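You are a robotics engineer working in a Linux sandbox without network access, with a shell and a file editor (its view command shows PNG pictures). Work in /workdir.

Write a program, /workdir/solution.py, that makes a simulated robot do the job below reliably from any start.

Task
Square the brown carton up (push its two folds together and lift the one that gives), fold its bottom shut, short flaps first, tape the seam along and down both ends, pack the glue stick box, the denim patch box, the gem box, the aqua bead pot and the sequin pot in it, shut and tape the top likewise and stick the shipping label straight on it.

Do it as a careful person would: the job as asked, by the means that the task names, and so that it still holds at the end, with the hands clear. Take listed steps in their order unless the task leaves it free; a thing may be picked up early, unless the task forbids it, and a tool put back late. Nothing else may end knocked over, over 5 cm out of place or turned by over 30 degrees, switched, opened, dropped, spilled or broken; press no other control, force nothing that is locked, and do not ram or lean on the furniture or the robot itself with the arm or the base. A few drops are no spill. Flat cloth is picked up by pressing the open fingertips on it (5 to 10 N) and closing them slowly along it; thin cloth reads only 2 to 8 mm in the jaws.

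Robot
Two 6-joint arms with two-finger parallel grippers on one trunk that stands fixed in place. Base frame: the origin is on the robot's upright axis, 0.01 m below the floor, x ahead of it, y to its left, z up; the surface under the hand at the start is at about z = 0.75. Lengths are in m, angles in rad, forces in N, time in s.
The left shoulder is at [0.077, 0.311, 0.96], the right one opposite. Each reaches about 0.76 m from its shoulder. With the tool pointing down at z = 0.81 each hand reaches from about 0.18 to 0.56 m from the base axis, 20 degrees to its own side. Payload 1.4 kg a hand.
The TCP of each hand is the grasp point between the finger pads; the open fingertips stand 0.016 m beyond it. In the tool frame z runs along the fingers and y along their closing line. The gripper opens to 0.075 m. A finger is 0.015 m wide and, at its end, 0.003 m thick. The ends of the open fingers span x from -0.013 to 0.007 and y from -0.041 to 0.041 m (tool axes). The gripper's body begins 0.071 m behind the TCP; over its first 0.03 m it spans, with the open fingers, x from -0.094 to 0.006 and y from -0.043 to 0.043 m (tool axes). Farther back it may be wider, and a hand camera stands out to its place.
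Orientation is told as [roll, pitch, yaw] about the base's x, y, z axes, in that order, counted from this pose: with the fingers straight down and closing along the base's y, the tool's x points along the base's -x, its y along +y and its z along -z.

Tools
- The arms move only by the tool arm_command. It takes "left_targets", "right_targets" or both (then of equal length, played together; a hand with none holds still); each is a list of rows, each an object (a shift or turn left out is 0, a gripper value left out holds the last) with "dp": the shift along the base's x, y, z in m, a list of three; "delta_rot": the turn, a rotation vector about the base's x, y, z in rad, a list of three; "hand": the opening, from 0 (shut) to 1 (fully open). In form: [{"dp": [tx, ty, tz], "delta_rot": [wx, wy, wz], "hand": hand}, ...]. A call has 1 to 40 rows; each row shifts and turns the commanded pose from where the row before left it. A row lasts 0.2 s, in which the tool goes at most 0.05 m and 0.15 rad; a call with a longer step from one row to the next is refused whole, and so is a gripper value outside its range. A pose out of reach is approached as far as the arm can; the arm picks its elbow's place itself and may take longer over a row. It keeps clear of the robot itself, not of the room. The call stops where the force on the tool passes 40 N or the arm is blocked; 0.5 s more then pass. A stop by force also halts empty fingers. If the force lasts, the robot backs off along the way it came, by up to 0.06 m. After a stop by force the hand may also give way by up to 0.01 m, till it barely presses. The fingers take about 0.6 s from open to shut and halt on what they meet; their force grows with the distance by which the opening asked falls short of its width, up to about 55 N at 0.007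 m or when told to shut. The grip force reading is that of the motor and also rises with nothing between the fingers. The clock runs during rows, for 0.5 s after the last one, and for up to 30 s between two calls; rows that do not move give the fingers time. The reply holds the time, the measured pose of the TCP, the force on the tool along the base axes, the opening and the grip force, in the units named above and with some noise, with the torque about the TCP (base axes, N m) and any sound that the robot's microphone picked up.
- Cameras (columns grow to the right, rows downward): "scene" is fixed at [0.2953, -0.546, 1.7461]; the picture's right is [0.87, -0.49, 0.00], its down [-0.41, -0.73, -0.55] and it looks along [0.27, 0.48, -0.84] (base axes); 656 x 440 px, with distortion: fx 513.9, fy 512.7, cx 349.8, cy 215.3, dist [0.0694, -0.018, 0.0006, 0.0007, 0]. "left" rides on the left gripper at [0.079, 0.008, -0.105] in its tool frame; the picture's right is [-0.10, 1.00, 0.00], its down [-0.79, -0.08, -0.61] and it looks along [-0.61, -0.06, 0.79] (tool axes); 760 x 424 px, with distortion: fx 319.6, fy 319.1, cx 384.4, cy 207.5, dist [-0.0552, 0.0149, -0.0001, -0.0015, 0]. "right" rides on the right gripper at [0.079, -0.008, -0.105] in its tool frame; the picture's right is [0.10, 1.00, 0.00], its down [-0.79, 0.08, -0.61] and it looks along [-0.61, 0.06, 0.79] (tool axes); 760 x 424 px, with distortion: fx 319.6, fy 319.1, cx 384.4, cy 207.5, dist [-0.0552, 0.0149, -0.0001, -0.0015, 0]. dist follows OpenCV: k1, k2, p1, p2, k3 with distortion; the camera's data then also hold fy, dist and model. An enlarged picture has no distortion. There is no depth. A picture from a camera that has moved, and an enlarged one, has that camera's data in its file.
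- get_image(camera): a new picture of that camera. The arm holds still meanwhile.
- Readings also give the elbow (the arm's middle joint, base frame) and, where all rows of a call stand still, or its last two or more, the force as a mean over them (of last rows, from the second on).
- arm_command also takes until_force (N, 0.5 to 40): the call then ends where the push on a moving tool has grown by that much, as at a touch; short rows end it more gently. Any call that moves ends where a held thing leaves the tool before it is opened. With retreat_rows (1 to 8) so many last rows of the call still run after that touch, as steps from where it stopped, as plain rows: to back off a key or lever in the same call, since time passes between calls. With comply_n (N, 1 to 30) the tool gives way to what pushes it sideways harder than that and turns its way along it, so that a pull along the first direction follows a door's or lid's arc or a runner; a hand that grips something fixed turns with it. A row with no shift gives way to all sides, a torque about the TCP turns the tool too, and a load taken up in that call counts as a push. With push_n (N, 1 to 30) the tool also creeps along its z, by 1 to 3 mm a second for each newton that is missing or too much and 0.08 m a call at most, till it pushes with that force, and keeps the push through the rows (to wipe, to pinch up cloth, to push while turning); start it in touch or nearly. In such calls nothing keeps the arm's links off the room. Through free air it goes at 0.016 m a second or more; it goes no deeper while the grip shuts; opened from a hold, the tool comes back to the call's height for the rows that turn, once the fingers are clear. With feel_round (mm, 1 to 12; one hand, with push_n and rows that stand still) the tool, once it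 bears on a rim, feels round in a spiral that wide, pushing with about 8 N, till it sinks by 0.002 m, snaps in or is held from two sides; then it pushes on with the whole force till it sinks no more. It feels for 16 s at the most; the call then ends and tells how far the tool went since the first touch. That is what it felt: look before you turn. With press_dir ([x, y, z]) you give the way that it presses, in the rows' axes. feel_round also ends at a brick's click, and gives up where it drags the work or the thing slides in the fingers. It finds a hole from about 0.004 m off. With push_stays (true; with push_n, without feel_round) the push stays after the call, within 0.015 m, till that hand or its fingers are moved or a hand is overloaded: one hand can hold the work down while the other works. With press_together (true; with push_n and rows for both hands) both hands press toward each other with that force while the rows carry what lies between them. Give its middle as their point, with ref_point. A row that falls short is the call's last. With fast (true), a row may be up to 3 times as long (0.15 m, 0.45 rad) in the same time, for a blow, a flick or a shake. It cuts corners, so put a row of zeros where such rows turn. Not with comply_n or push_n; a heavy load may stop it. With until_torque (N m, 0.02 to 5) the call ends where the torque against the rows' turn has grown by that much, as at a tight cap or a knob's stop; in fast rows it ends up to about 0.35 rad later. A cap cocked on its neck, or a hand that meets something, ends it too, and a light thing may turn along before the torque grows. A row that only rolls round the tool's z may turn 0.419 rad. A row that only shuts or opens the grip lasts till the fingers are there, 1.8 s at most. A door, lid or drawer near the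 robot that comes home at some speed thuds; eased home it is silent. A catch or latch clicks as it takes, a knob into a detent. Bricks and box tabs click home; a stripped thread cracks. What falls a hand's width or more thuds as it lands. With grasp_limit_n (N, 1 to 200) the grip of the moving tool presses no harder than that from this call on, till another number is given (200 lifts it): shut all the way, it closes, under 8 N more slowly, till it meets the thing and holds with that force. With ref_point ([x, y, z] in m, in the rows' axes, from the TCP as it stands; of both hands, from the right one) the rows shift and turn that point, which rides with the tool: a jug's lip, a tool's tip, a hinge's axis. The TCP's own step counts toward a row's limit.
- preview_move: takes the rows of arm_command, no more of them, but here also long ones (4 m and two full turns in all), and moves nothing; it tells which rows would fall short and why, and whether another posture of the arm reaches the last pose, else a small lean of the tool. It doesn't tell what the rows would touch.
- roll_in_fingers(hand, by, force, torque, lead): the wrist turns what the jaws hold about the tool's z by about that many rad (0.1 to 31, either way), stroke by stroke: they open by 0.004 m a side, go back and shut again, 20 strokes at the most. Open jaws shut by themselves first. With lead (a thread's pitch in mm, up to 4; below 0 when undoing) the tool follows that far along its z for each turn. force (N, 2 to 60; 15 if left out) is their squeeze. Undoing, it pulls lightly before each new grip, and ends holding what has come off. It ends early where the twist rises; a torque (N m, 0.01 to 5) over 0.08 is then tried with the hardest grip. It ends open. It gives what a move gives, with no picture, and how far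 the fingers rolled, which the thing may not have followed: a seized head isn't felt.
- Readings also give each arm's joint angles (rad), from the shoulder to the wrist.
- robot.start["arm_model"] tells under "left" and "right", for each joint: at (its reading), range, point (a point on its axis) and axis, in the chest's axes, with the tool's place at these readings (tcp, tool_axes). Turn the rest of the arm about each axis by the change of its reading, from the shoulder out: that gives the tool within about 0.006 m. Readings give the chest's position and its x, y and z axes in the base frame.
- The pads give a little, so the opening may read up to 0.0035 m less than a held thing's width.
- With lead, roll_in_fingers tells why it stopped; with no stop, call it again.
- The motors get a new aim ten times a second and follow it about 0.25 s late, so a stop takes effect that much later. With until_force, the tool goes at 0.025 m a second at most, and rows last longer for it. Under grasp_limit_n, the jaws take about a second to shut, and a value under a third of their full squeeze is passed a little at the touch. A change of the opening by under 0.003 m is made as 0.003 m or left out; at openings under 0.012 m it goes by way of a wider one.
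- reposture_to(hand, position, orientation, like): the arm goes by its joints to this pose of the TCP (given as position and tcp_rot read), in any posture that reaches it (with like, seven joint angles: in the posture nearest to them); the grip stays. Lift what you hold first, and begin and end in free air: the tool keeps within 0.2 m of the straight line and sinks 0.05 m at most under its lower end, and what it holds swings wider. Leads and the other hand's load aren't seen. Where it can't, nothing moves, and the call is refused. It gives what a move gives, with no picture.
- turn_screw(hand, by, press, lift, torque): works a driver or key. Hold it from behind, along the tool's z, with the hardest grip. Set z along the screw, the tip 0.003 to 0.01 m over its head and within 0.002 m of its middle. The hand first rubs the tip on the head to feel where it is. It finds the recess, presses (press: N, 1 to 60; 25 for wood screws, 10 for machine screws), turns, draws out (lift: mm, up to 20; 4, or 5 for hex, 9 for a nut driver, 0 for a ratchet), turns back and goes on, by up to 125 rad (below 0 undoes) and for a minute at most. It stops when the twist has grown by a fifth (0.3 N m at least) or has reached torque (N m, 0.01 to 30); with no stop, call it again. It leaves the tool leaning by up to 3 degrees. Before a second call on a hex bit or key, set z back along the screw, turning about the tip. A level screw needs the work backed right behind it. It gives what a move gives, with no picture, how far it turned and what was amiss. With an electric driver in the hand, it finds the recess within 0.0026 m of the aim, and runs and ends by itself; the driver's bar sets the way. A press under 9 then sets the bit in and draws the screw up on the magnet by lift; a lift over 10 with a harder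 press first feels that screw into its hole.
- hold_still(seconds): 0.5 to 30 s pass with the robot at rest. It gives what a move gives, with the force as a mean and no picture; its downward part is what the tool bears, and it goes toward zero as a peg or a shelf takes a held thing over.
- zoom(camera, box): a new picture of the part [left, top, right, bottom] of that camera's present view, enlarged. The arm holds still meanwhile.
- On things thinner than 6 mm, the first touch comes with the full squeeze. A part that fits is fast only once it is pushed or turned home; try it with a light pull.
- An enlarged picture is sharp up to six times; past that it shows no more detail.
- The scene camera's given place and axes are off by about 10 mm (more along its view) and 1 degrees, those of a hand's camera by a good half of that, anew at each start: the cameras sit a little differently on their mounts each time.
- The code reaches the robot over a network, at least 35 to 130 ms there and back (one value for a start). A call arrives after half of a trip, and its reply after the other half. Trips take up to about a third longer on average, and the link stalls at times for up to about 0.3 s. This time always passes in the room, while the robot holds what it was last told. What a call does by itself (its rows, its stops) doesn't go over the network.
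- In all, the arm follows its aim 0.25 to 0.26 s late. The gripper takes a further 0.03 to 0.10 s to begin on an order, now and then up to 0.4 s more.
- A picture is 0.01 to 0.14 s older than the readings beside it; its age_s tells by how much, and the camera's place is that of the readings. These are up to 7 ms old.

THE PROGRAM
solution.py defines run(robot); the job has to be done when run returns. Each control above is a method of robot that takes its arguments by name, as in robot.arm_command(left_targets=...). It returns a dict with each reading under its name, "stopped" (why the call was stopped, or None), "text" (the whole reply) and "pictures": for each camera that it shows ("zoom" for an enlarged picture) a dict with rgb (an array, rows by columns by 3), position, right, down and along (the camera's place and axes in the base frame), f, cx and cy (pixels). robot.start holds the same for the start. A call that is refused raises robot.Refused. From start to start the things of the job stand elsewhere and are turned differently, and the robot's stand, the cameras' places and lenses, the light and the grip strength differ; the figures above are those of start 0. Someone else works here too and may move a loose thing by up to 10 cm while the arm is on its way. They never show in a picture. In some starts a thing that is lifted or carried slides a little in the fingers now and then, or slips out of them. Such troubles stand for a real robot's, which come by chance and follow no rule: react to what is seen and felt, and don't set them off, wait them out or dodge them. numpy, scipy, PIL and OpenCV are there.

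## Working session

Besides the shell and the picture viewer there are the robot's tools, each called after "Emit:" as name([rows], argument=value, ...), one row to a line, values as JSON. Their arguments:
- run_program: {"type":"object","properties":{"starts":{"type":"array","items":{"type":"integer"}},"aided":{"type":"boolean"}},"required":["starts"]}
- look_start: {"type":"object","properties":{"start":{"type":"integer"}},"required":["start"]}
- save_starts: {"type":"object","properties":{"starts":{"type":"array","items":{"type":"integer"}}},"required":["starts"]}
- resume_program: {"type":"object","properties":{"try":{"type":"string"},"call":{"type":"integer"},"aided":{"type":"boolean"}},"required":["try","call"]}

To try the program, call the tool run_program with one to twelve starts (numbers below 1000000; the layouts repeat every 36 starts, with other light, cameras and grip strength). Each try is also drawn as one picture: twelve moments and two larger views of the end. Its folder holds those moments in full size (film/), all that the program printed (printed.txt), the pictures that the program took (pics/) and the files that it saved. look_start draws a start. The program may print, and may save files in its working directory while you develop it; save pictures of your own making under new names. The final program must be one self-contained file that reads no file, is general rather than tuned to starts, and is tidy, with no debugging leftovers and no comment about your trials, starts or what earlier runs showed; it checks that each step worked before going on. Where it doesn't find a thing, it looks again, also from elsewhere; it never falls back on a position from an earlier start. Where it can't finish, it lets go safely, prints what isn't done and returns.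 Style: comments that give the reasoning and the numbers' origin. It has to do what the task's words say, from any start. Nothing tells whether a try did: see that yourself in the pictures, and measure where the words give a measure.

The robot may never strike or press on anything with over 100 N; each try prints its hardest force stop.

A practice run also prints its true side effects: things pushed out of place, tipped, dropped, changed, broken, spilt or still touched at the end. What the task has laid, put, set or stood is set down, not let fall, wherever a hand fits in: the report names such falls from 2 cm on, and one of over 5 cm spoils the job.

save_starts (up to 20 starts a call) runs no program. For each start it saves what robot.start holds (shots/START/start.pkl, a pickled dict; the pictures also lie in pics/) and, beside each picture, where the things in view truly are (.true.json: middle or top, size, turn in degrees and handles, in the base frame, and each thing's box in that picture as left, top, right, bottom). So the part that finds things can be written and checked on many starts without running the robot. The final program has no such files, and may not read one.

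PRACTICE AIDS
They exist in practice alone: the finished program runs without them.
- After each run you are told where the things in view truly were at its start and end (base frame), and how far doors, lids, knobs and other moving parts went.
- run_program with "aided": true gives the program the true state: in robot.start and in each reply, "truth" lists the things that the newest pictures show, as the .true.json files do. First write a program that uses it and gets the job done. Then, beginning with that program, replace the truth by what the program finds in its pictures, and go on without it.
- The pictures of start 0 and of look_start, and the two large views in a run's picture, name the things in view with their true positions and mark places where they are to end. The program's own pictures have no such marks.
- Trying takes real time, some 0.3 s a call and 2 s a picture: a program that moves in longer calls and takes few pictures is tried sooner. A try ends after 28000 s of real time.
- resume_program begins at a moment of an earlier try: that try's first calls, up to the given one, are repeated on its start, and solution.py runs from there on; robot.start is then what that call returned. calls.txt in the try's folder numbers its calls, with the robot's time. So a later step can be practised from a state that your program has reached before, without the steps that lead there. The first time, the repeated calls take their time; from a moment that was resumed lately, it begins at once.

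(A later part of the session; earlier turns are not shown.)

```bash
cd /workdir && cat dev/k70*.py
```

```text
# ----------------------------------------------------------------------------
# Squaring the carton up, carrying it and turning it over
# ----------------------------------------------------------------------------
# The right fingertip's way round the right wall's lower crease: corner angle (degrees), radius and distance outside
# the wall; the squeeze between the two folds (N); and the share of the left hand's leaning away and following that is done.
# It rises from the first touch on: if it sank, it would rock the left fold up, and then neither fold gives.
UNFOLDING = np.array([(3, 0.17, 0.01, 3, 0), (4.3, 0.17, 0.01, 16, 0), (5.3, 0.17, 0.01, 21, 0), (14, 0.169, 0.012, 20, 0),
                      (30, 0.165, 0.012, 9, 0), (48, 0.163, 0.011, 4, 0), (60, 0.161, 0.01, 2, 0), (75, 0.158, 0.008, 2, 0.35),
                      (92, 0.155, 0.006, 1, 0.75), (110, 0.155, 0.006, 1, 1), (124, 0.155, 0.006, 1, 1), (135, 0.155, 0.006, 1, 1)])
SET_TIME = 50  # s; a crease keeps 0.6 of the angle that it was bent to, and two thirds if it is held there so long
SQUARE_ENOUGH = 68 * DEG  # the short flaps do the rest as they go in between the long ones
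PINCH_FORCE, SLIDE_FORCE = 12.0, 8.0
FLAP_OPENING, FLAP_GRIP = 0.04, 25.0
SKIM_FORCE = 2.5  # keeps a fingertip down on the table
DRAG_RADIUS = 0.11  # the mean lever of the table's friction about the flat carton's middle


def plan_unfolding(bench, follow):
    """The left tip follows by that much, to get room for leaning away from the left wall as it comes over."""
    carton = bench.carton.changed(bench.carton.pose @ Pose(0.009 * EY))  # the right tip first pushes it up to the left one
    rows = UNFOLDING[UNFOLDING[:, 0] * DEG > carton.corner - 8 * DEG]
    angle, radius, outside, squeeze, done = np.vstack([rows[:1], rows[:1], rows]).T
    angle, done = angle * DEG, done - done[0]
    apart, above = np.zeros((2, len(angle)))
    apart[:2], above[0], squeeze[:2] = 0.022, 0.05, 0
    fold = carton.pose @ Pose(vec(0, LONG / 2 - follow * done, -CARD))
    right = vec(0, -LONG - apart, CARD + above - 0.003 * (apart > 0)) + apply(rot(-EX, angle), vec(0, -radius, -outside))
    along, across = fold.R[0].T[:2]
    # The right fingers lean over their fold and the left ones away from theirs, so that it is the right fold that rises.
    cost = tilt(ATTITUDES) ** 2 + 3 * dot(ATTITUDES[..., 1], along) ** 2
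    to_go = 62 * DEG - np.arctan2(-ATTITUDES[..., 2] @ across, -ATTITUDES[:, 2, 2])
    # Rubber tips jam on the table, so the left one climbs its wall a little before it goes anywhere.
    climb = 0.018 * (angle > 55 * DEG)
    left = Pose(fold @ vec(0, 0.004 - climb / np.tan(angle), above + climb), rot(-along, to_go[:, None] * done / done[-1]) @ ATTITUDES[:, None])
    right = Pose(fold @ right, ATTITUDES[:, None]) @ Pose(-TIP)
    # A hand whose command is turned from it by 0.7 rad counts as blocked; friction makes a quarter of that.
    q = arm_posture(RIGHT, right[:, 2])[0]
    bend = right[:, 2].gap(tool_pose(RIGHT, q + bearing(RIGHT, q, [(squeeze.max() * across, TIP)]) / JOINT_STIFFNESS))[:, 1]
    options = {LEFT: (left @ Pose(-TIP), cost + excess(overhang(ATTITUDES, -across), -0.17, 0.05)),
               RIGHT: (right, cost + ((overhang(ATTITUDES, across) - 0.15) / 0.05) ** 2 + excess(bend, 0.44, 0.05))}
    # Beyond 115 degrees the left wall may lean on the left hand: that takes about 1 N.
    states = [carton.changed(carton.pose @ Pose(-follow * share * EY), min(a, 115 * DEG)) for a, share in zip(angle, done)]
    pushes = {LEFT: -np.outer(squeeze, across) - np.outer((2 + squeeze / 5) * (squeeze > 2), EZ), RIGHT: np.outer(squeeze, across)}
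    score, plan = bench.weigh(options, dict.fromkeys(SIDES, 0), [state.boxes() for state in states], (CARTON, BOARD), pushes=pushes)
    return score + (follow / 0.1) ** 2, (plan, pushes, states[-1].sheared(np.pi / 2))


def square_up(bench):
    """Push the two folds together, lift the right one, and take it well past square, since the creases spring back."""
    arms = bench.arms
    if bench.carton.corner > SQUARE_ENOUGH:
        return

    def plans(bench=bench):
        return [plan_unfolding(bench, follow) for follow in (0, 0.04, 0.08)]

    def rate(bench):
        return min(score for score, _ in plans(bench))

    def wish(x, y, yaw):
        return ((x - 0.44) / 0.06) ** 2 + ((y + 0.06) / 0.1) ** 2 + ((yaw - 5) / 20) ** 2

    for enough in (3, 4, 6, 9):
        if rate(bench) < enough:
            break
        if bench.carton.is_flat:
            shove_carton(bench, rate, wish)
        else:
            bring_carton(bench, None, rate, wish)
    plan, pushes, squared = approach(bench, CARTON, "square the carton up", plans, 0)
    flat, across, squeeze = bench.carton, bench.carton.pose.R[:, 1], length(pushes[RIGHT])
    for side, rise in bench.touch_table({side: plan[side][1] for side in (SIDES if flat.is_flat else [LEFT])}).items():
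        plan[side] = plan[side].shifted(rise)
    arms.move(step_of(plan, 1), speed=0.04)
    for k, force in list(enumerate(squeeze))[2:]:
        arms.move(step_of(plan, k), speed=0.004 if force > squeeze[k - 1] > 0 else 0.06, push=step_of(pushes, k))
        if force < 2.5:
            arms.settle(LEFT, tolerance=0.004, tries=2)
        behind = [(arms.pose(side).p - arms.aim[side].p) @ across for side in SIDES]
        require(behind[0] - behind[1] < 0.032, "neither fold gives")
    bench.carton = squared
    bench.wait(SET_TIME)
    arms.move({RIGHT: [*plan[RIGHT][-2:-4:-1], plan[RIGHT][-4].shifted(-0.07 * across)]}, speed=0.08, push=dict.fromkeys(SIDES, ZERO))
    arms.move({LEFT: plan[LEFT][-1].shifted(0.025 * across + 0.04 * EZ)}, speed=0.08)
    find_carton(bench, squared.sheared(50 * DEG), flat)
    require(bench.carton.corner > SQUARE_ENOUGH, "the carton does not stay square")


def upright(x, y, yaw, end):
    """The pose of the carton's middle when it stands with `end` up. At yaw 0 a long wall faces the robot."""
    return Pose(vec(x, y, 0), rot(EZ, yaw) @ rot(EY, np.pi / 2 if end == BOTTOM else -np.pi / 2))


def crowding(bench, points, gap):
    """The cost of the carton, given by points all over it, having less than `gap` to the other things."""
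    return excess((bench.clutter + bench.things(bench.places)).distance(points).min(-1), gap, -gap / 2)


def footing(bench, middle):
    """The cost of the carton's middle being near the table's front edge."""
    return excess((bench.edge.inv() @ middle)[..., 0], 0.1, -0.035)


def flap_grips(width):
    """Ways to take a flap in the jaws, in the flap's frame, and their costs."""
    across, slant, face = grid(np.linspace(-1, 1, 5), np.arange(-60, 61, 10) * DEG, (-1, 1))
    grips = Pose(vec(FLAP - 0.022, across * (width / 2 - 0.038), 0), rot(EZ, slant) @ axes(-EX, face[:, None] * EY))
    return grips, 0.5 * slant**2 + 0.2 * across**2


def plan_carries(bench, goal, cost, end):
    """Scored plans for taking the carton to `goal` by an open flap at `end`, just clear of the table."""
    carton = bench.carton
    # Level fingers would bring the forearm onto the robot's body, so they take a lying carton a little from above.
    pitch = 12 * DEG * np.cross(carton.pose.R[:, 0] * (1 if end == TOP else -1), EZ)
    states = ([carton] * 2 + [carton.put(carton.middle.turned(pitch).toward(goal, share), bench.table + 0.016) for share in np.linspace(0, 1, 5)]
              + [carton.put(goal, bench.table)] * 2)
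    way, boxes = stacked([state.pose for state in states]), [state.boxes() for state in states]
    points = (way @ carton.pose.inv())[:, None] @ boxes[0].balls()[:, :3]
    cost = cost + crowding(bench, points[3:], 0.014).max() + crowding(bench, points[-1], 0.025) + footing(bench, goal.p)
    grips, costs = flap_grips(vec(LONG, SHORT, LONG, SHORT)[:, None])
    is_open = np.broadcast_to(carton.flaps[end, :, None] < 25 * DEG, grips.shape)
    grips = (carton.pose.inv() @ carton.flap_frames()[end, :, None] @ grips[None].shifted(vec((0.05, 0), 0, 0)[:, None, None]))[:, is_open]
    strokes = way @ grips[np.r_[0, [1] * (len(way) - 2), 0], np.arange(grips.shape[1])[:, None]]
    strokes = strokes.turned(np.outer(np.arange(len(way)) < 2, pitch), strokes.p[:, 1:2])
    # The pads hold little twist, so the weight must not have a long lever about their closing line.
    lever = np.abs(dot(np.cross(stacked([state.middle for state in states]).p - strokes.p, EZ), strokes.R[..., 1])).max(1)
    plans = [bench.weigh({side: (strokes, cost + np.resize(costs, len(strokes)) + excess(lever, 0.03, 0.025))}, {side: FLAP_OPENING}, boxes, (), True) for side in SIDES]
    return [(score, (plan, states[-1])) for score, plan in plans]


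def grip_flaps(bench, plan):
    """Slip the jaws over the flaps' edges and shut them. The card reads 3 mm."""
    bench.arms.settle(*plan, tolerance=0.004, tries=2)
    bench.arms.move(step_of(plan, 1), speed=0.06)
    bench.arms.jaws(dict.fromkeys(plan, 0), grasp_limit_n=FLAP_GRIP)
    require(all(0.0015 < bench.arms.opening(side) < 0.007 for side in plan), "the jaws missed the flap")


def carry_by_flap(bench, goals, end):
    """Set the carton's middle at the best of the `goals` (poses with their costs)."""
    arms = bench.arms
    plan, carried = approach(bench, CARTON, "carry the carton", lambda: sum((plan_carries(bench, *goal, end) for goal in goals), []), FLAP_OPENING)
    (side, stroke), = plan.items()
    grip_flaps(bench, plan)
    before, bench.carton = bench.carton, carried
    arms.move({side: stroke[2:-1]}, speed=0.1)
    arms.jaws({side: FLAP_OPENING})
    arms.move({side: arms.aim[side] @ stroke[-2].inv() @ stroke[-1]}, speed=0.1)
    find_carton(bench, before)


def plan_shoves(bench, way, spot, inward):
    """Scored plans, one per hand, for pushing the flat carton's middle along `way` by a `spot` on its edge."""
    way = way[np.r_[0, 0, :len(way), -1]]
    off, above = np.zeros((2, len(way)))
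    off[[0, 1, -1]], above[[0, -1]] = 0.02, 0.05
    strokes = Pose(vec(*(way @ (spot - np.outer(off, inward))).T[:2], bench.table + above), ATTITUDES[:, None]) @ Pose(-TIP)
    states = [bench.carton.put(middle, bench.table) for middle in way]
    for side in SIDES:
        cost = tilt(ATTITUDES) ** 2
        for k in (1, -2):
            # The table's drag on the rubber tip bends the arm. If that dug the tip in, it would jam.
            ahead, q = way[k].R @ inward, arm_posture(side, strokes[:, k])[0]
            up, on = (bearing(side, q, [(force, TIP)]) / np.sqrt(JOINT_STIFFNESS) for force in (EZ, ahead))
            cost = cost + excess(dot(up, on) / dot(up, up), -0.1, 0.3) + excess(np.abs(overhang(ATTITUDES, ahead) - 0.3), 0.25, 0.35)
        score, plan = bench.weigh({side: (strokes, cost)}, {side: 0}, [state.boxes() for state in states], alone=True)
        yield score, (plan, states[-1])


def shove_carton(bench, rate, wish):
    """Push the flat carton toward a better site with one fingertip that skims the table."""
    edge, place, distance = grid(np.arange(4) * np.pi / 2, np.linspace(-0.8, 0.8, 11), np.arange(0.03, 0.16, 0.025))
    inward = rot(EZ, edge) @ EX
    spots = (HINGE[0] + FLAP, (LONG + SHORT) / 2, 0) * (place[:, None] * np.cross(EZ, inward) - inward)
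    lever = np.cross(spots, inward)[:, 2:] / DRAG_RADIUS
    advance = distance[:, None] * np.linspace(0, 1, 4) / (1 + lever**2)
    turn = advance * lever / DRAG_RADIUS

    def plans():
        middle = bench.carton.middle
        ways = middle @ Pose(apply(rot(EZ, turn / 2), inward[:, None] * advance[..., None]), rot(EZ, turn))
        points, ends = ways[:, 1:, None] @ bench.carton.boxes().at(middle.inv()).balls(0.03)[:, :3], ways[:, -1]
        costs = (wish(*ends.p.T[:2], wrap(ends.yaw, np.pi) / DEG) + footing(bench, ends.p)
                 + crowding(bench, points, 0.014).max(1) + crowding(bench, points[:, -1], 0.035))
        best = HOPELESS, None
        for k in costs.argsort()[:40]:
            cost = (costs[k] - costs.min()) / 2
            if cost + 2 > best[0]:
                break
            score, (plan, shoved) = min(plan_shoves(bench, ways[k], spots[k], inward[k]), key=lambda scored: scored[0])
            if cost + score + 2 < best[0]:
                score += min(rate(bench.supposing(carton=shoved)), 6)
                best = min(best, (cost + score, (plan, shoved)), key=lambda scored: scored[0])
        return [best]

    plan, shoved = approach(bench, CARTON, "push the flat carton", plans, 0)
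    (side, rise), = bench.touch_table(step_of(plan, 1)).items()
    before, bench.carton = bench.carton, shoved
    bench.arms.move({side: plan[side][1].shifted(rise)}, speed=0.04, push={side: -SKIM_FORCE * EZ})
    bench.arms.move({side: plan[side][2:-1].shifted(rise)}, speed=0.04)
    bench.arms.move({side: plan[side][-1]}, speed=0.06, push={side: ZERO})
    find_carton(bench, before)


def plan_slide(bench, goal, cost):
    carton = bench.carton
    shares, shape = vec(0, 0, 0, 0.33, 0.67, 1, 1), carton.boxes().at(carton.middle.inv())
    way = carton.middle.toward(carton.put(goal, bench.table).middle, shares)
    # Its corners swing out as it turns, so it may have to swerve.
    swerves = vec(*grid(*[np.linspace(-0.045, 0.045, 7)] * 2), 0)[:, None] * (shares % 1 > 0)[:, None]
    costs = crowding(bench, way.shifted(swerves)[:, 3:6, None] @ shape.balls(0.03)[:, :3], 0.014).max(1) + 10 * length(swerves[:, 3])
    way, cost = way.shifted(swerves[costs.argmin()]), cost + costs.min() + footing(bench, goal.p)
    states = [carton.put(middle, bench.table) for middle in way]
    # Low on a lying carton, which would shear otherwise.
    height = carton.middle.p[2] if carton.up is not None else bench.table + 0.02
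    left, options = unit(way.R[..., 1] * np.sign(carton.pose.R[:, 1] @ (-0.5, 1, 0)) * (1, 1, 0)), {}
    line = vec(*way.p.T[:2], height)[:, None] + left[:, None] * np.arange(-0.25, 0.25, 0.001)[:, None]
    within = np.flatnonzero(carton.boxes().distance(line[0] + 0.002 * EZ) < 0.003)
    off, rise = 0.016 * vec(1, 1, 0, 0, 0, 0, 1)[:, None], np.outer((1, 0, 0, 0, 0, 0, 1), 0.046 * EZ)
    for side, out, edge in zip(SIDES, (left, -left), (within[-1] - 1, within[0] + 1)):
        unfit = excess(overhang(ATTITUDES[:, None], -out[:, None]).min(1), -0.4, -0.15)
        options[side] = Pose(line[:, edge] + off * out + rise, ATTITUDES[:, None]) @ Pose(-TIP), cost / 2 + tilt(ATTITUDES) ** 2 + unfit
    pushes = {side: MIRROR[side] * SLIDE_FORCE * left * (off == 0) for side in SIDES}
    score, plan = bench.weigh(options, dict.fromkeys(SIDES, 0), [state.boxes() for state in states], (CARTON, BOARD), pushes=pushes)
    return score, (plan, pushes, states[-1])


def slide_carton(bench, goals):
    """Slide the carton to the best of the `goals`, between two fingertips on its ends."""
    arms = bench.arms
    plan, pushes, slid = approach(bench, CARTON, "slide the carton", lambda: [plan_slide(bench, *goal) for goal in goals], 0)
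    arms.settle(*SIDES, tolerance=0.003, tries=2)
    before, bench.carton = bench.carton, slid
    for k in range(1, len(plan[LEFT]) - 1):
        arms.move(step_of(plan, k), speed=0.04, push=step_of(pushes, k))
        if k != 2:
            arms.settle(*SIDES, tolerance=0.003, tries=2)
    arms.press(dict.fromkeys(SIDES, ZERO))
    arms.move({side: [plan[side][-1].shifted(-0.04 * EZ), plan[side][-1]] for side in SIDES}, speed=0.05)
    find_carton(bench, before)


def choose_site(bench, posture, rate, wish):
    """The best place for the carton, its score and how cramped it is. `rate` scores the work there, and sites near `wish` are tried first."""
    x, y, yaw = grid(np.arange(0.34, 0.55, 0.02), np.arange(-0.24, 0.15, 0.02), np.arange(-27, 64, 5) * DEG)
    sites = planar(x, y, 0, yaw)
    cramped = crowding(bench, sites[:, None] @ bench.carton.put(posture, bench.table).boxes().balls(0.03)[:, :3], 0.035)
    costs, best = wish(x, y, yaw / DEG) + cramped + footing(bench, sites.p), (HOPELESS, None)
    for _ in range(25):
        k = costs.argmin()
        if costs[k] + 2 > best[0]:
            break
        score = rate(bench.supposing(carton=bench.carton.put(sites[k] @ posture, bench.table)))
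        best = min(best, (costs[k] + score, sites[k] @ posture, score, cramped[k]), key=lambda scored: scored[0])
        costs += min(score, 4) * np.exp(-(length(vec(x - x[k], y - y[k], 0.25 * (yaw - yaw[k]))) / 0.03) ** 2)
    require(best[1] is not None, "there is no room for the carton")
    return best[1:]


def wish_to_stay(bench):
    (x0, y0, _), yaw0 = bench.carton.middle.p, bench.carton.lid.yaw / DEG - 90
    return lambda x, y, yaw: ((x - x0) / 0.08) ** 2 + ((y - y0) / 0.08) ** 2 + ((yaw - yaw0) / 30) ** 2


def rate_standing_up(bench, end):
    goals = [upright(*bench.carton.middle.p[:2], yaw, end) for yaw in np.arange(0, 360, 30) * DEG]
    return min(score for goal in goals for score, _ in plan_carries(bench, goal, 0, end))


def bring_carton(bench, end, rate, wish):
    """Get the carton to where the work ahead can be done: carried by a flap with `end` up, or if that is None, slid as it is."""
    if end is not None and bench.carton.flaps[end].min() > 25 * DEG:
        end = None
    if end not in (None, bench.carton.up) and rate_standing_up(bench, end) > 3:
        bring_carton(bench, None, lambda there: rate_standing_up(there, end), lambda x, y, yaw: ((x - 0.46) / 0.06) ** 2 + ((y + 0.04) / 0.1) ** 2 + ((yaw - 21) / 20) ** 2)
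    middle = bench.carton.middle
    posture = Pose(R=rot(EZ, np.arctan(middle.R[0, 1] / middle.R[1, 1])) @ middle.R) if end is None else upright(0, 0, 0, end)
    site, score, cramped = choose_site(bench, posture, rate, wish)
    # What the wrist can't do in one go is done by way of another pose, the less readily the more often.
    for detour in (1.5, 3, 6, 12, None):
        if end in (None, bench.carton.up) and rate(bench) + footing(bench, bench.carton.middle.p) < score + footing(bench, site.p) + (detour or 12) ** 0.7:
            return
        require(detour, "the carton can't be brought to where the hands reach it")
        if end is None:
            slide_carton(bench, [(site, 0), (bench.carton.middle.toward(site, 0.5), detour + cramped)])
        else:
            carry_by_flap(bench, [(site.turned(turn * EZ).shifted(shift), 0.3 * abs(wrap(turn, np.pi)) + (detour + cramped) * (abs(wrap(turn, np.pi)) + length(shift) > 0.01))
                                  for turn in np.arange(0, 360, 30) * DEG for shift in (ZERO, 0.05 * EX, -0.05 * EY)], end)


def plan_roll(bench, wall, shift, turn):
    """Scored plan for rolling the upturned carton onto a long `wall`, to end shifted and turned about the vertical."""
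    carton, start = bench.carton, bench.carton.middle
    way_round = 1 if wall == BACK_WALL else -1
    shape, axis = carton.boxes().at(start.inv()), start.R[:, 1] * way_round
    edge, hinge = vec(HINGE[0] + FLAP, 0, way_round * (SHORT / 2 + CARD)), vec(-0.022, 0, -way_round * 0.06)
    end = carton.put(start.turned(axis * np.pi / 2).turned(turn * EZ).shifted(shift), bench.table).middle
    # Held there, it hangs tipped by some 30 degrees. Once it is well past the dead point of 43, its edge slides back.
    early = end.shifted(-0.055 * end.R[:, 0])
    landing = early.turned(np.outer(vec(-60, -40, -19) * DEG, rot(EZ, turn) @ axis), early @ edge)
    hanging = start.turned(30 * DEG * axis, start @ hinge)
    hanging = hanging.shifted((bench.table + 0.025 - (hanging @ edge)[2]) * EZ)
    way = stacked([start, start, hanging, landing[0].shifted(0.025 * EZ), *landing, end, end])
    cost = (crowding(bench, way[2:, None] @ shape.balls()[:, :3], 0.025).max() + footing(bench, early @ edge + 0.05 * EX)
            + footing(bench, end.p) + turn**2)
    gaps = np.r_[0.035, np.zeros(len(way) - 2), 0.035]
    turned = rot(EZ, turn * (np.arange(len(way)) > 2) * vec(0, 0.5, 1)[:, None, None]) @ ATTITUDES[:, None]
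    turned = turned.reshape(-1, len(way), 3, 3)
    options, inward = {}, {}
    for side, short in carton.left_to_right(SHORT_WALLS).items():
        out = 1 if short == LEFT_WALL else -1
        inward[side] = -out * way.R[..., 1]
        tips = Pose(way @ (hinge + out * vec(0, LONG / 2 + CARD + gaps, 0)), turned)
        options[side] = tips @ Pose(-TIP), cost / 2 + 3 * (1 - dot(turned[..., 2], inward[side]).min(-1))
    pushes = {side: PINCH_FORCE * inward[side] * (gaps == 0)[:, None] for side in SIDES}
    score, plan = bench.weigh(options, dict.fromkeys(SIDES, 0), [shape.at(pose) for pose in way], pushes=pushes)
    lying = carton.put(end, bench.table)
    if score < HOPELESS:  # from there it has to be stood up by a flap
        score += min(rate_standing_up(bench.supposing(carton=lying), TOP), 3)
    return score, (plan, pushes, lying)


def roll_over(bench):
    """Two shut fingertips on the short walls make a hinge, by which the carton is rolled over its lower edge."""
    arms = bench.arms
    if bench.carton.up != BOTTOM:
        return

    def plans():
        middle, yaw = bench.carton.middle.p, bench.carton.lid.yaw - np.pi / 2
        far = max(LONG_WALLS, key=lambda wall: bench.carton.walls().p[wall, 0])
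        return [plan_roll(bench, far, vec(x - middle[0], y, 0), to * DEG - yaw) for x, y, to in zip(*grid((0.45, 0.5), (-0.03, 0.02), (0, 25)))]

    plan, pushes, lying = approach(bench, CARTON, "turn the carton over", plans, 0)
    arms.settle(*SIDES, tolerance=0.004, tries=2)
    arms.move(step_of(plan, 1), speed=0.04)
    before, bench.carton = bench.carton, lying
    for k in range(1, len(plan[LEFT]) - 1):
        arms.move(step_of(plan, k), speed=0.05, push=step_of(pushes, k))
    arms.press(dict.fromkeys(SIDES, ZERO))
    arms.move(step_of(plan, -1), speed=0.06)
    find_carton(bench, before)
    require(bench.carton.up != BOTTOM, "the carton fell back")
```

```bash
cd /workdir && cat dev/k80*.py; dev/F | cut -c1-250
```

```text
# ----------------------------------------------------------------------------
# The tape gun
# ----------------------------------------------------------------------------
HANDLE_WIDTH, HANDLE_OPENING = 0.022, 0.05
# For taping the hand has to hold the gun the other way round than it can take it from where it lies.
CARRY_GRIPS = Pose((-0.09, -0.027, 0.024), down(0, np.arange(-10, 31, 5) * DEG))
TAPING_GRIP = Pose((-0.08, -0.027, 0.024), down(np.pi, 0))


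def take_gun(bench, grips, *destinations):
    def plans():
        strokes = stacked([bench.places[GUN] @ grips @ Pose(-0.06 * EZ)] + [place @ grips for place in (bench.places[GUN], *destinations)], 1)
        score, plan = bench.without(GUN).weigh({RIGHT: (strokes, tilt(grips.R) ** 2)}, {RIGHT: HANDLE_OPENING}, alone=True)
        return [(score, (plan,))]

    plan, = approach(bench, GUN, "take the tape gun", plans, HANDLE_OPENING)
    bench.take(RIGHT, GUN, plan[RIGHT][1], HANDLE_WIDTH, 200)


def check_gun_in_hand(bench):
    """See how the gun sits. The pads fix it across the handle, but it may slide and swing between them."""
    bench.check_hold(RIGHT)
    (_, pose, origin), (parts, inside, outside, _) = bench.held[RIGHT], LOOKS[GUN]
    views, hand = bench.views(RIGHT), bench.arms.pose(RIGHT)
    x, quality = fit_outline(views, lambda x: hand @ nudge(x) @ pose @ parts[:1], (0.008, 0.002, 0.006, 0.01, 0.06, 0.01), inside, outside,
                             reaches=(40, 30, 20, 10, 5, 5))
    if quality > GOOD_FIT:
        bench.note_hold(RIGHT, GUN, nudge(x) @ pose, origin)


def park_gun(bench):
    """Lay the gun crosswise at the right, out of the way and where the hand can take it either way round."""
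    x, y, yaw = grid(np.arange(0.3, 0.53, 0.02), np.arange(-0.6, -0.35, 0.02), np.arange(-180, 180, 10) * DEG)
    places = planar(x, y, bench.table, yaw) @ Pose(-TAPING_GRIP.p * (1, 1, 0))
    points, others = places[:, None] @ GUN_SHAPE.balls()[:, :3], bench.without(GUN)
    cost = (((x - 0.39) / 0.1) ** 2 + excess(points[..., 1].max(-1), -0.45, 0.08) + crowding(others, points, 0.06)
            + excess(bench.carton.boxes().distance(points).min(-1), 0.1, -0.04) + footing(bench, places @ GUN_CENTRE + 0.03 * EX))
    grips = stacked([TAPING_GRIP, *CARRY_GRIPS[2::5]])
    plan = others.choose("park the tape gun", {RIGHT: (places[:, None] @ grips, cost)}, {RIGHT: HANDLE_OPENING})
    place = plan[RIGHT][0] @ TAPING_GRIP.inv()
    take_gun(bench, CARRY_GRIPS, place)
    if bench.gun_home is None:
        bench.gun_home = bench.held[RIGHT][2]
    bench.set_down(RIGHT, place)


def return_gun(bench):
    home = bench.gun_home
    take_gun(bench, CARRY_GRIPS, home)
    bench.set_down(RIGHT, home)
    has_moved(bench, GUN, [RIGHT])
    require((home.gap(bench.places[GUN]) < (0.02, 0.15)).all(), "the tape gun is not back in its place")


def gun_on_lid(x, z, lean):
    return Pose(vec(x, 0, z), rot(-EY, lean) @ axes(EY, -EZ)) @ Pose(-ROLLER)


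# The roller's way in the lid's frame: x, z, lean of the gun in degrees, and push along x and z.
END = LONG / 2 + CARD + ROLLER_RADIUS
ROLL_FORCE, PIN_FORCE = 5.0, 19.0
UP_FIRST_END = {lean: [(-END - 0.03, -0.048, lean, 0, 0), (-END - 0.004, -0.05, lean, 0, 0), (-END, -0.052, lean, ROLL_FORCE, 0),
                       (-END, -0.006, lean, ROLL_FORCE, 0)] for lean in (40, 28, 16)}  # more upright, the roll clears a low thing
OVER_THE_EDGE = [(-END, -0.006, 32, 0, 0), (-END + 0.002, 0.016, 25, 0, 0)]
FIRST_HALF = [(-0.112, 0.016, 10, 0, 0), (-0.111, 0.0125, 10, 0, -ROLL_FORCE), (-0.015, 0.0125, 10, 0, -ROLL_FORCE)]
SECOND_HALF = [(0.05, 0.0125, 10, 0, -ROLL_FORCE), (0.118, 0.0125, 0, 0, -ROLL_FORCE), (0.118, 0.0125, 0, 0, 0)]
DOWN_LAST_END = [(END + 0.006, 0.016, -30, 0, 0), (END + 0.008, -0.012, -54, 0, 0), (END, -0.012, -54, 0, 0),
                 (END, -0.012, -54, -ROLL_FORCE, 0), (END, -0.062, -54, -ROLL_FORCE, 0)]
CUT = [(END, -0.07, -50, -2, 0), (END + 0.006, -0.07, -22, -2, 0)]
CLEAR = [(END + 0.03, -0.06, -22, 0, 0), (END + 0.03, 0.045, -12, 0, 0), (0.0, 0.05, 15, 0, 0)]


def gun_stroke(bench, way):
    x, z, lean = np.transpose(way)[:3]
    return bench.carton.lid @ gun_on_lid(x, z, lean * DEG) @ bench.held[RIGHT][1].inv()


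def gun_pushes(bench, way):
    along, up = np.transpose(way)[3:]
    return apply(bench.carton.lid.R, vec(along, 0, up))


def roller_miss(bench):
    """How far the roller is from where it is wanted, in the lid's axes."""
    arms = bench.arms
    return (arms.pose(RIGHT) @ arms.point[RIGHT] - arms.aim[RIGHT] @ arms.point[RIGHT]) @ bench.carton.lid.R


def roll_tape(bench, way):
    """Lead the roller along a way. Returns whether tape was heard to come off the roll."""
    heard = ""
    for pose, push in zip(gun_stroke(bench, way), gun_pushes(bench, way)):
        bench.arms.move({RIGHT: pose}, speed=0.025 if push.any() else 0.05, push={RIGHT: push})
        heard += bench.arms.reply.get("heard") or ""
        bench.check_hold(RIGHT)
        require(push[2] > -1 or length(roller_miss(bench)) < 0.022, "the roller has left the seam")
    return "rip" in heard


def plan_beside_gun(bench, way, holds, cost, opening, force):
    """The best of the left hand's `holds` on the lid (poses of its fingertips) while the gun goes its `way`."""
    way, pressing = way[:1] + way, np.r_[0, np.ones(len(way))][:, None]
    strokes = bench.carton.lid @ holds[:, None].shifted(0.05 * (1 - pressing) * EZ) @ Pose(-TIP)
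    return bench.weigh({RIGHT: (gun_stroke(bench, way)[None], 0), LEFT: (strokes, cost)}, {LEFT: opening, RIGHT: HANDLE_WIDTH},
                       pushes={LEFT: -force * pressing * EZ, RIGHT: gun_pushes(bench, way)})


def plan_straddle(bench):
    lean, twist, face = grid(np.arange(0, 60, 5) * DEG, np.arange(-20, 21, 10) * DEG, (0, np.pi))
    holds = Pose((0.06, 0, 0), rot(EZ, twist) @ rot(EY, lean) @ rot(EZ, face) @ TOOL_DOWN)
    return plan_beside_gun(bench, FIRST_HALF, holds, (lean - 0.5) ** 2 + twist**2, FULL_OPENING, HOLD_FORCE)


def plan_pin(bench):
    """A fingertip pins the carton to the table; near a corner it would only be a pivot."""
    x, attitude = grid((0.0, 0.05, 0.08, 0.105), range(len(ATTITUDES)))
    holds = Pose(vec(x, -0.066, 0), ATTITUDES[attitude])
    way = SECOND_HALF[-1:] + DOWN_LAST_END + CUT[1:] + CLEAR[:2]
    return plan_beside_gun(bench, way, holds, 0.5 * tilt(holds.R) ** 2 + (x / 0.08) ** 2, 0, PIN_FORCE)


def as_taping(bench):
    """The bench as it will be, with the flaps down and the gun in the hand."""
    held = {RIGHT: (GUN, TAPING_GRIP.inv(), None), **bench.held}
    return bench.without(GUN).supposing(carton=bench.carton.changed(flaps={bench.carton.up: np.pi / 2}), held=held,
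                                        load={LEFT: NO_BALLS, RIGHT: GUN_SHAPE.at(held[RIGHT][1]).balls()})


def plan_first_end(bench):
    return min((bench.weigh({RIGHT: (gun_stroke(bench, way)[None], (40 - lean) / 30)}, {RIGHT: HANDLE_WIDTH}, alone=True)[0], way)
               for lean, way in UP_FIRST_END.items())


def rate_taping(bench):
    return sum(plan(as_taping(bench))[0] for plan in (plan_first_end, plan_straddle, plan_pin))


def tape_seam(bench):
    """Up the right end, along the seam and down the left end, while the left hand holds the flaps down and steadies the carton."""
    arms = bench.arms
    take_gun(bench, TAPING_GRIP[None])

    def plans():
        scores, (way, hold, _) = zip(*[plan(as_taping(bench)) for plan in (plan_first_end, plan_straddle, plan_pin)])
        return [(sum(scores), ({RIGHT: gun_stroke(bench, way), LEFT: hold[LEFT].shifted(0.02 * EZ)}, way, hold[LEFT]))]

    _, up_first_end, hold = approach(bench, CARTON, "tape the seam", plans, {LEFT: FULL_OPENING})
    check_gun_in_hand(bench)
    ajar, shut = bench.carton, as_taping(bench).carton
    arms.move({LEFT: hold[1]}, speed=0.05, push={LEFT: -HOLD_FORCE * EZ})
    bench.carton = shut
    ran = [roll_tape(bench, up_first_end)]
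    # Pressed on the end, the roller tells better than the pictures where that is.
    bench.carton = shut.changed(shut.pose.shifted(np.clip(roller_miss(bench)[0], -0.012, 0.012) * shut.lid.R[:, 0]))
    ran.append(roll_tape(bench, OVER_THE_EDGE + FIRST_HALF))
    arms.press({LEFT: ZERO})
    arms.move({LEFT: hold[0]})
    bench.rest(LEFT)
    ran.append(roll_tape(bench, SECOND_HALF))
    pin = bench.decide("steady the carton", [plan_pin(bench)])[LEFT]
    bench.travel({LEFT: pin[0]}, {LEFT: 0})
    arms.move({LEFT: pin[1]}, speed=0.05)
    arms.press({LEFT: -PIN_FORCE * EZ}, rows=6)
    ran.append(roll_tape(bench, DOWN_LAST_END + CUT + CLEAR[:2]))
    arms.press({LEFT: ZERO})
    arms.move({LEFT: pin[0]})
    bench.rest(LEFT)
    roll_tape(bench, CLEAR[2:])
    bench.set_down(RIGHT, bench.held[RIGHT][2])
    views = find_carton(bench, ajar)
    require(all(ran), "the tape was not heard to run all the way")  # neither camera gets round to the far end
    require(tape_shows(views, bench.carton), "the tape does not hold the seam shut")


def tape_shows(views, carton):
    """Whether the flaps are down and the seam is, all along, of a deeper colour than the card beside it (by 0.2 to 0.4 if taped)."""
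    x = np.linspace(-0.1, 0.1, 11)[:, None]
    on, beside = [[np.median(sample(view.saturation, view.project(carton.lid @ vec(x, y * vec(-1, -0.7, 0.7, 1), 0)), unseen), 1)
                   for view in views] for y, unseen in ((0.013, 0), (0.06, 1))]
    return carton.flaps[carton.up].min() > 85 * DEG and np.subtract(on, beside).max(0).min() > 0.13
```

```bash
cd /workdir && cat dev/vw.py | cut -c1-260; sed -n 1,112p dev/k40*.py
```

```text
exec(open('/workdir/dev/off.py').read())
import time
_src=open('/workdir/dev/devlib.py').read()
exec(_src[_src.index('def true_flat'):_src.index('OFFSETS =')]); exec(_src[_src.index('def plain'):_src.index('class DevBench')])
log=print
class TR:
    def __init__(s,truth,table): s.truth=truth; s.seen=set(truth); s.table=table
def bench_at(n,s,call=None):
    S=pickle.load(open(rundir(n,s)+'/states.pkl','rb')); b=bench0(); vars(b).update(unplain(S[max(k for k in S if call is None or k<=call)])); return b
def run_views(n,s,sel=None):
    d=rundir(n,s); L=pickle.load(open(d+'/views.pkl','rb')); H=hist(n,s); b=bench_at(n,s)
    shots=[h for h in H if h['call'] in('get_image','zoom')]
    fs=sorted(glob.glob(d+'/pics/*.png'),key=lambda f:int(os.path.basename(f).split('_')[0]))[-len(shots):]
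    F={h['n']:(f,h) for h,f in zip(shots,fs)}; V=[]
    off=H[-1]['offset']; ROOT_SHIFT.update(H[-1].get('root',{}))
    if int(n)==59:
        E,b.features=pickle.load(open(f'/workdir/dev/cal/cal{s}.pkl','rb')); off={}
        for k,x in zip(SIDES,E): off[k],b.mount_errors[k],ROOT_SHIFT[k]=x[:6],nudge(x[6:12]),x[12:]
    run_views.bench=b
    for e in L:
        if sel and not sel(e): continue
        f,h=F[e['n']]; k=e['side']
        v=View(loadpic(f),k,{m:q+off[m]-h['offset'][m] for m,q in((k,e['q']),(OTHER[k],e['other']))},e['opening'],b.mounts[k]@b.mount_errors[k]); v.e=e; v.file=f; V.append(v)
    return V
def survey_truth(V):
    T={}
    for v in V: T.update(v.e['truth'])
    z=np.mean([T[k]['foot_top_z'][0] for k in ('order board','label feeder') if k in T]+[T['gem box']['centre'][2]-0.021,T['shipping label']['centre'][2]-0.0753,T['brown carton back wall']['centre'][2]-0.0115])
    r=TR(T,z); return z,true_carton(r),{k:true_place(r,k) for k in SHAPES}
def draw(v,boxes,col=(255,0,255),im=None,k=1):
    im=v.rgb.copy() if im is None else im
    for c in v.project(boxes.corners()):
        for i in range(8):
            for j in (1,2,4):
                if not i&j and np.abs(c[[i,i|j]]).max()<5000: cv2.line(im,*[tuple(np.int32(((c[m]+.5)*k-.5)*16)) for m in (i,i|j)],col,1,cv2.LINE_AA,4)
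    return im
def ortho(V,frame,x,y,res,pick='median'):
    P=frame@vec(np.arange(*x,res)[::-1,None],np.arange(*y,res)[None,::-1],0); out=[]
    for v in V:
        px=v.project(P).astype(np.float32); im=cv2.remap(v.rgb,px,None,cv2.INTER_LINEAR).astype(np.float32)
        u,w=px[...,0],px[...,1]; ok=(u>1)&(u<758)&(w>1)&(w<400)&(w<165+1.5*np.abs(u-385))&(unit(v.pose.p-P)@frame.R[:,2]>0.6); im[~ok]=np.nan; out.append(im)
    import warnings; warnings.simplefilter('ignore')
    return np.nan_to_num(np.nanmedian(out,0)).astype(np.uint8)
def colour_views(V,gain=None,z=0.74):
    gain=gain or {k:white_balance([v for v in V if v.side==k][:14],z) for k in SIDES}
    for v in V: name_colours(v,gain[v.side])
    return gain
def draw_parts(v,parts,im=None,k=1,col=(255,0,255)):
    im=cv2.resize(v.rgb,None,fx=k,fy=k) if im is None else im
    for p in outline(v,parts)[3]: cv2.circle(im,tuple(np.int32(((p+.5)*k-.5)*16)),14,col,-1,cv2.LINE_AA,4)
    return im
PAL={HIDDEN:(0,0,0),MIXED:(0,255,255),DARK:(70,70,70),WHITE:(255,255,255),TABLETOP:(120,170,140),GREEN:(0,200,0),BROWN:(160,110,60),ORANGE:(255,130,0),YELLOW:(255,255,0),RED:(255,0,0),PINK:(255,120,200),PURPLE:(140,0,200),BLUE:(0,60,255)}
def painted(v):
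    im=np.zeros_like(v.rgb)
    for k,c in PAL.items(): im[v.colours==k]=c
    return im
def crop(im,px,w=120,h=90,k=2):
    u,t=np.int32(px); u=np.clip(u,w//2,im.shape[1]-w//2); t=np.clip(t,h//2,im.shape[0]-h//2)
    return cv2.resize(im[t-h//2:t+h//2,u-w//2:u+w//2],None,fx=k,fy=k,interpolation=cv2.INTER_NEAREST)
def trace(n,s,a,z):
    "yields call number, true carton (in my frame), true-ish hand poses"
    H=hist(n,s); b=bench_at(n,s,a); c=b.carton.changed(b.carton.pose.shifted(-b.off))
    for h in H:
        if not a<=h['n']<=z or 'left_position' not in h: continue
        JOINT_ZERO.update(h['offset']); ROOT_SHIFT.update(h['root'])
        A=object.__new__(Arms); A.reply=h; A.sent={k:Pose(*v) for k,v in h['sent'].items()}
        T={t['name']:t for t in h.get('truth') or []}
        if sum(k.startswith('brown carton') for k in T)>=4: c=true_carton(TR(T,b.table),c)
        yield h,c.changed(c.pose.shifted(b.off)),{k:A.pose(k) for k in SIDES}
def mm(v): return np.round(1000*np.asarray(v)).astype(int)
class StillArms:
    def __init__(s,v): s.v=v
    def pose(s,k): return tool_pose(k,s.v.joints[k])
def events(n,s,kind):
    "yields event, bench at that time, its coloured views"
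    E=pickle.load(open(rundir(n,s)+'/events.pkl','rb')); L=pickle.load(open(rundir(n,s)+'/views.pkl','rb'))
    for e in E:
        if e['kind']!=kind: continue
        def load(e=e):
            ns={x['n'] for x in L[e['views'][0]:e['views'][1]]}; V=run_views(n,s,lambda x:x['n'] in ns)
            b=bench0(); vars(b).update(unplain(e['state'])); colour_views(V,b.gains); b.arms=StillArms(V[-1]); return b,V
        yield unplain({k:v for k,v in e.items() if k!='state'}),load


# ----------------------------------------------------------------------------
# The things of the job (sizes in m, as measured in the pictures)
# ----------------------------------------------------------------------------
CARD = 0.0037  # thickness of the board
LONG, SHORT = 0.24, 0.17  # inner lengths of the walls
FLAP = 0.085
HINGE = vec(0.0505, 0.0468, 0.0505, 0.0468)  # from the walls' middle; the short flaps fold in under the long
FRONT_WALL, RIGHT_WALL, BACK_WALL, LEFT_WALL = range(4)
LONG_WALLS, SHORT_WALLS = (FRONT_WALL, BACK_WALL), (RIGHT_WALL, LEFT_WALL)
BOTTOM, TOP = 0, 1


class Carton:
    """Four walls that shear as a parallelogram, with a flap at each end of each.

    The frame sits in the middle of the front wall's inner face, which is the wall that the flat carton
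    lies on: x points to the top end, y to the left wall and z into the carton. `corner` is the angle
    between front and left wall. `flaps[end][wall]` is 0 in line with the wall and pi/2 when shut.
    """

    def __init__(self, pose, corner=2 * DEG, flaps=np.zeros((2, 4))):
        self.pose, self.corner, self.flaps = pose, corner, np.array(flaps, float)

    def changed(self, pose=None, corner=None, flaps=()):
        other = Carton(self.pose if pose is None else pose, self.corner if corner is None else corner, self.flaps)
        for which, angle in dict(flaps).items():
            other.flaps[which] = angle
        return other

    def sheared(self, corner):
        """With another corner angle: about its middle if it stands, else on the wall that it lies on."""
        other, lowest = self.changed(corner=corner), self.walls().p[:, 2].argmin()
        if self.up is None:
            return other.changed(self.walls()[lowest] @ other.walls()[lowest].inv() @ self.pose)
        return other.changed(self.pose.shifted(self.middle.p - other.middle.p))

    def put(self, middle, height):
        """With its middle over and turned like `middle`, and its lowest point at that height."""
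        other = self.changed(middle @ self.middle.inv() @ self.pose)
        return other.changed(other.pose.shifted((height - other.boxes().corners()[..., 2].min()) * EZ))

    def left_to_right(self, walls):
        return dict(zip(SIDES, sorted(walls, key=lambda wall: -self.walls().p[wall, 1])))

    def walls(self):
        """Frames like the carton's own, in the middle of each wall's inner face."""
        side = SHORT * vec(0, -np.cos(self.corner), np.sin(self.corner))
        middles = [ZERO, (side - LONG * EY) / 2, side, (side + LONG * EY) / 2]
        return self.pose @ Pose(middles, rot(-EX, vec(0, self.corner, np.pi, np.pi + self.corner)))

    def flap_frames(self):
        """Frames [end][wall] in the middle of each crease: x along the flap, z out of its inner face."""
        end = vec(-1, 1)[:, None]
        turn = rot(EZ, vec(np.pi, 0)[:, None]) @ rot(-EY, self.flaps)
        return self.walls() @ Pose(vec(end * HINGE, 0, -CARD / 2), turn)

    def boxes(self):
        """The four walls, the four bottom flaps and the four top flaps."""
        widths = vec(LONG, SHORT, LONG, SHORT) / 2
        walls = Boxes(self.walls() @ Pose(-CARD / 2 * EZ), vec(HINGE, widths, CARD / 2))
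        flaps = Boxes(self.flap_frames() @ Pose(FLAP / 2 * EX), np.tile(vec(FLAP / 2, widths - 0.003, CARD / 2), (2, 1)))
        return walls + flaps

    @property
    def middle(self):
        """The carton's axes, at its centre."""
        return Pose(self.walls().p.mean(0), self.pose.R)

    @property
    def is_flat(self):
        return self.corner < 10 * DEG

    @property
    def is_open(self):
        """Whether it stands with its upper long flaps up, so that one can see into it."""
        return self.up is not None and self.flaps[self.up, LONG_WALLS].max() < 25 * DEG

    @property
    def up(self):
        """The end that points up; None if the carton lies on a wall."""
        return None if abs(self.pose.R[2, 0]) < 0.7 else int(self.pose.R[2, 0] > 0)

    @property
    def lid(self):
        """The middle of the standing carton's upper face: x along the seam to the left, z up."""
        along = self.pose.R[:, 1] * np.sign(self.pose.R[1, 1] - 0.7 * self.pose.R[0, 1])
        return Pose(self.middle.p + (HINGE[0] + CARD / 2) * EZ, axes(EZ, along))


# The tape gun's frame lies on the table under the roll's hub, x along the handle toward the roller.
GUN_HANDLE = Boxes.spanning((-0.188, -0.06, -0.038, -0.016, 0.015, 0.044))
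GUN_SHAPE = GUN_HANDLE + Boxes.spanning((-0.054, 0.054, -0.04, 0.04, 0, 0.058), (-0.04, 0.04, -0.054, 0.054, 0, 0.058),
                                        (0.04, 0.119, -0.07, -0.01, 0, 0.058))
ROLLER, ROLLER_RADIUS = vec(0.106, -0.057, 0.029), 0.0125
GUN_WEIGHT, GUN_CENTRE = 3.7, vec(-0.01, -0.012, 0.025)
LABEL_LONG, LABEL_WIDE = 0.114, 0.076
LABEL_CORNERS = vec(*grid((-LABEL_LONG / 2, LABEL_LONG / 2), (-LABEL_WIDE / 2, LABEL_WIDE / 2)), 0)
LABEL_ON_FEEDER = Pose((-0.027, 0, 0.075))  # its near end stands out by 0.024
FEEDER_SHAPE = Boxes.spanning((-0.06, 0.06, -0.059, 0.059, 0, 0.076), (-0.085, -0.06, -0.04, 0.04, 0.072, 0.076))
BOARD_HEIGHT = 0.008
BOARD_SHAPE = Boxes.spanning((-0.15, 0.15, -0.095, 0.095, 0, BOARD_HEIGHT))
CARTON, GUN, FEEDER, BOARD = "carton", "tape gun", "label feeder", "board"
ITEMS = {"aqua bead pot": (0.048, 0.048, 0.038), "sequin pot": (0.048, 0.048, 0.038), "gem box": (0.07, 0.046, 0.026),
         "denim patch box": (0.1, 0.052, 0.022), "glue stick box": (0.11, 0.042, 0.024)}
# An item that has slipped from the hand may lie in another way, which is then part of its name.
WAYS_TO_LIE = _, UPSIDE_DOWN, ON_ITS_SIDE = "", " (upside down)", " (on its side)"
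ITEM_OF = {item + how: item for item in ITEMS for how in WAYS_TO_LIE}
ITEM_SIZES = {item + how: (x, z, y) if how == ON_ITS_SIDE else (x, y, z) for item, (x, y, z) in ITEMS.items() for how in WAYS_TO_LIE}
SHAPES = {GUN: GUN_SHAPE, FEEDER: FEEDER_SHAPE, BOARD: BOARD_SHAPE,
          **{name: Boxes.spanning((-x / 2, x / 2, -y / 2, y / 2, 0, z)) for name, (x, y, z) in ITEM_SIZES.items()}}
```

```bash
cd /workdir && sed -n '/^def agreement/,$p' dev/k60*.py
```

```text
def agreement(views, colours, points, wanted):
    """From 0 to 1: how far the views, the steep ones most, agree that the points show one of the `wanted` colours."""
    seen = np.array([sample(image, view.project(points), HIDDEN) for view, image in zip(views, colours)])
    weight = (seen != HIDDEN) * np.array([0.1 + unit(view.pose.p - points)[..., 2] ** 4 for view in views])
    return (weight * (seen & wanted > 0)).sum(0) / (weight.sum(0) + 0.05)


def search(views, pattern, near, reach, turns, others=Boxes()):
    """The pose, shifted from `near` along the table and turned by one of `turns`, at which a pattern matches best.

    A pattern lists groups of points, each with the colours that it should show.
    """
    colours, steps = [colours_beside(view, others) for view in views], np.arange(-reach, reach, PLAN_CELL)
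    cells, scores = near.p + vec(steps[:, None], steps, 0), np.zeros((len(pattern), len(turns), len(steps), len(steps)), np.float32)
    for group, (points, wanted) in zip(scores, pattern):
        points = apply(near.R, points)
        size, levels = int(length(points[:, :2]).max() / PLAN_CELL) + 2, np.rint(points[:, 2] / 0.025)
        for level in np.unique(levels):
            layer = points[levels == level]
            shown = np.float32(agreement(views, colours, cells + layer[:, 2].mean() * EZ, wanted))
            for score, turn in zip(group, turns):
                stencil = np.zeros((2 * size + 1,) * 2, np.float32)
                np.add.at(stencil, tuple(size + np.rint(apply(rot(EZ, turn), layer).T[:2] / PLAN_CELL).astype(int)), 1 / len(points))
                score += cv2.filter2D(shown, -1, stencil, borderType=cv2.BORDER_CONSTANT)
    turn, *cell = np.unravel_index(ndimage.gaussian_filter((scores + 0.05).prod(0), 0.7).argmax(), scores.shape[1:])
    return Pose(cells[tuple(cell)], rot(EZ, turns[turn]) @ near.R)


def outline(view, parts):
    """Points every few pixels along the outline of convex parts, as shares between two corners, and its outward normals."""
    pixels, (count, each, _) = view.project(parts), parts.shape
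    hulls = [each * k + cv2.convexHull(np.float32(pixels[k]), returnPoints=False).ravel() for k in range(count)]
    first, second = np.concatenate(hulls), np.concatenate([np.roll(hull, -1) for hull in hulls])
    corners, pixels = parts.reshape(-1, 3), pixels.reshape(-1, 2)
    ahead = (corners - view.pose.p) @ view.pose.R[:, 2] > 0.02
    samples = np.minimum(length(pixels[second] - pixels[first]) / 6 + 0.6, 60).astype(int) * (ahead[first] & ahead[second])
    share = np.concatenate([(np.arange(n) + 0.5) / max(n, 1) for n in samples])[:, None]
    first, second = np.repeat(first, samples), np.repeat(second, samples)
    normal = unit(pixels[second] - pixels[first])[:, ::-1] * (1, -1)
    at = view.project(corners[first] * (1 - share) + corners[second] * share)
    keep = ~sample(silhouette(view, parts), at[:, None] + normal[:, None] * vec(2, 5)[:, None], True).any(1)
    return first[keep], second[keep], share[keep], at[keep], normal[keep]


def fit_outline(views, model, spread, inside, outside, others=Boxes(), reaches=(20, 12, 7, 4, 4)):
    """The parameters for which the outline of the parts `model(parameters)` runs between `inside` and `outside` colours.

    Each is expected within about its `spread` of zero. Also returns the share of the outline in sight that fits.
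    """
    colours, spread = [colours_beside(view, others) for view in views], np.asarray(spread, float)
    x = np.zeros(len(spread))
    for reach in reaches:  # pixels
        parts = np.array([model(x + step) for step in np.vstack([0 * x, 1e-3 * np.diag(spread)])])
        corners, steps = parts.reshape(len(parts), -1, 3), np.arange(-reach - 3, reach + 4)
        slopes, misses = [], []
        for view, image in zip(views, colours):
            first, second, share, at, normal = outline(view, parts[0])
            seen = sample(image, at[:, None] + normal[:, None] * steps[:, None], HIDDEN)
            runs = [np.lib.stride_tricks.sliding_window_view(seen & wanted > 0, 3, 1).sum(-1) for wanted in (inside, outside)]
            edge = np.where(np.minimum(runs[0][:, :-4], runs[1][:, 4:]) >= 2, runs[0][:, :-4] + runs[1][:, 4:], -9)
            nearest = (edge - np.abs(steps[3:-3]) / reach).argmax(1)[:, None] - reach
            vote = 4.0**edge * (np.abs(steps[3:-3] - nearest) <= 2)
            miss = np.where(edge.max(1) > 0, vote @ steps[3:-3] / vote.sum(1), 1e3)
            moved = dot(view.project(corners[1:, first] * (1 - share) + corners[1:, second] * share) - at, normal)
            in_sight = (seen[:, reach:reach + 7] != HIDDEN).all(1) | (miss < reach)
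            slopes.append(1e3 * moved.T[in_sight])
            misses.append(miss[in_sight])
        slope, miss, step = np.vstack(slopes), np.concatenate(misses), 0 * x
        for tolerance in np.geomspace(reach, max(reach / 4, 1.5), 5):
            # Neighbouring points err alike, so about ten of them count as one.
            weighted = slope.T * 0.1 / (1 + ((miss - slope @ step) / tolerance) ** 2) ** 2
            step = np.linalg.solve(weighted @ slope + np.eye(len(x)), weighted @ miss - x / spread)
        x = x + step * spread
    return x, (np.abs(miss - slope @ step) < 3).sum() / (len(miss) + 10)


def fit_place(views, parts, near, inside, outside, others=Boxes(), height=0.0003):
    """The pose of a rigid thing that stands on a level surface, which is known within `height`, and how well it fits."""
    def place(x):
        return near.shifted(x[:3]).turned(x[3] * EZ)

    x, quality = fit_outline(views, lambda x: place(x) @ parts, (0.02, 0.02, height, 0.2), inside, outside, others)
    return place(x), quality


def ring(radius, z):
    angles = np.arange(24) * 15 * DEG
    return vec(radius * np.cos(angles), radius * np.sin(angles), np.reshape(z, (-1, 1))).reshape(-1, 3)


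def border(long, wide, z):
    square = ring(1, 0)[:, :2]
    return vec(*(square / np.abs(square).max(1, keepdims=True) * (long / 2, wide / 2)).T, z)


def patch(long, wide, z):
    return vec(*grid(np.linspace(-long, long, 9) / 2, np.linspace(-wide, wide, 7) / 2), z)


def convex(*parts):
    """Convex parts, with their corners repeated so that all have equally many."""
    return np.array([np.resize(part, (max(map(len, parts)), 3)) for part in parts])
```

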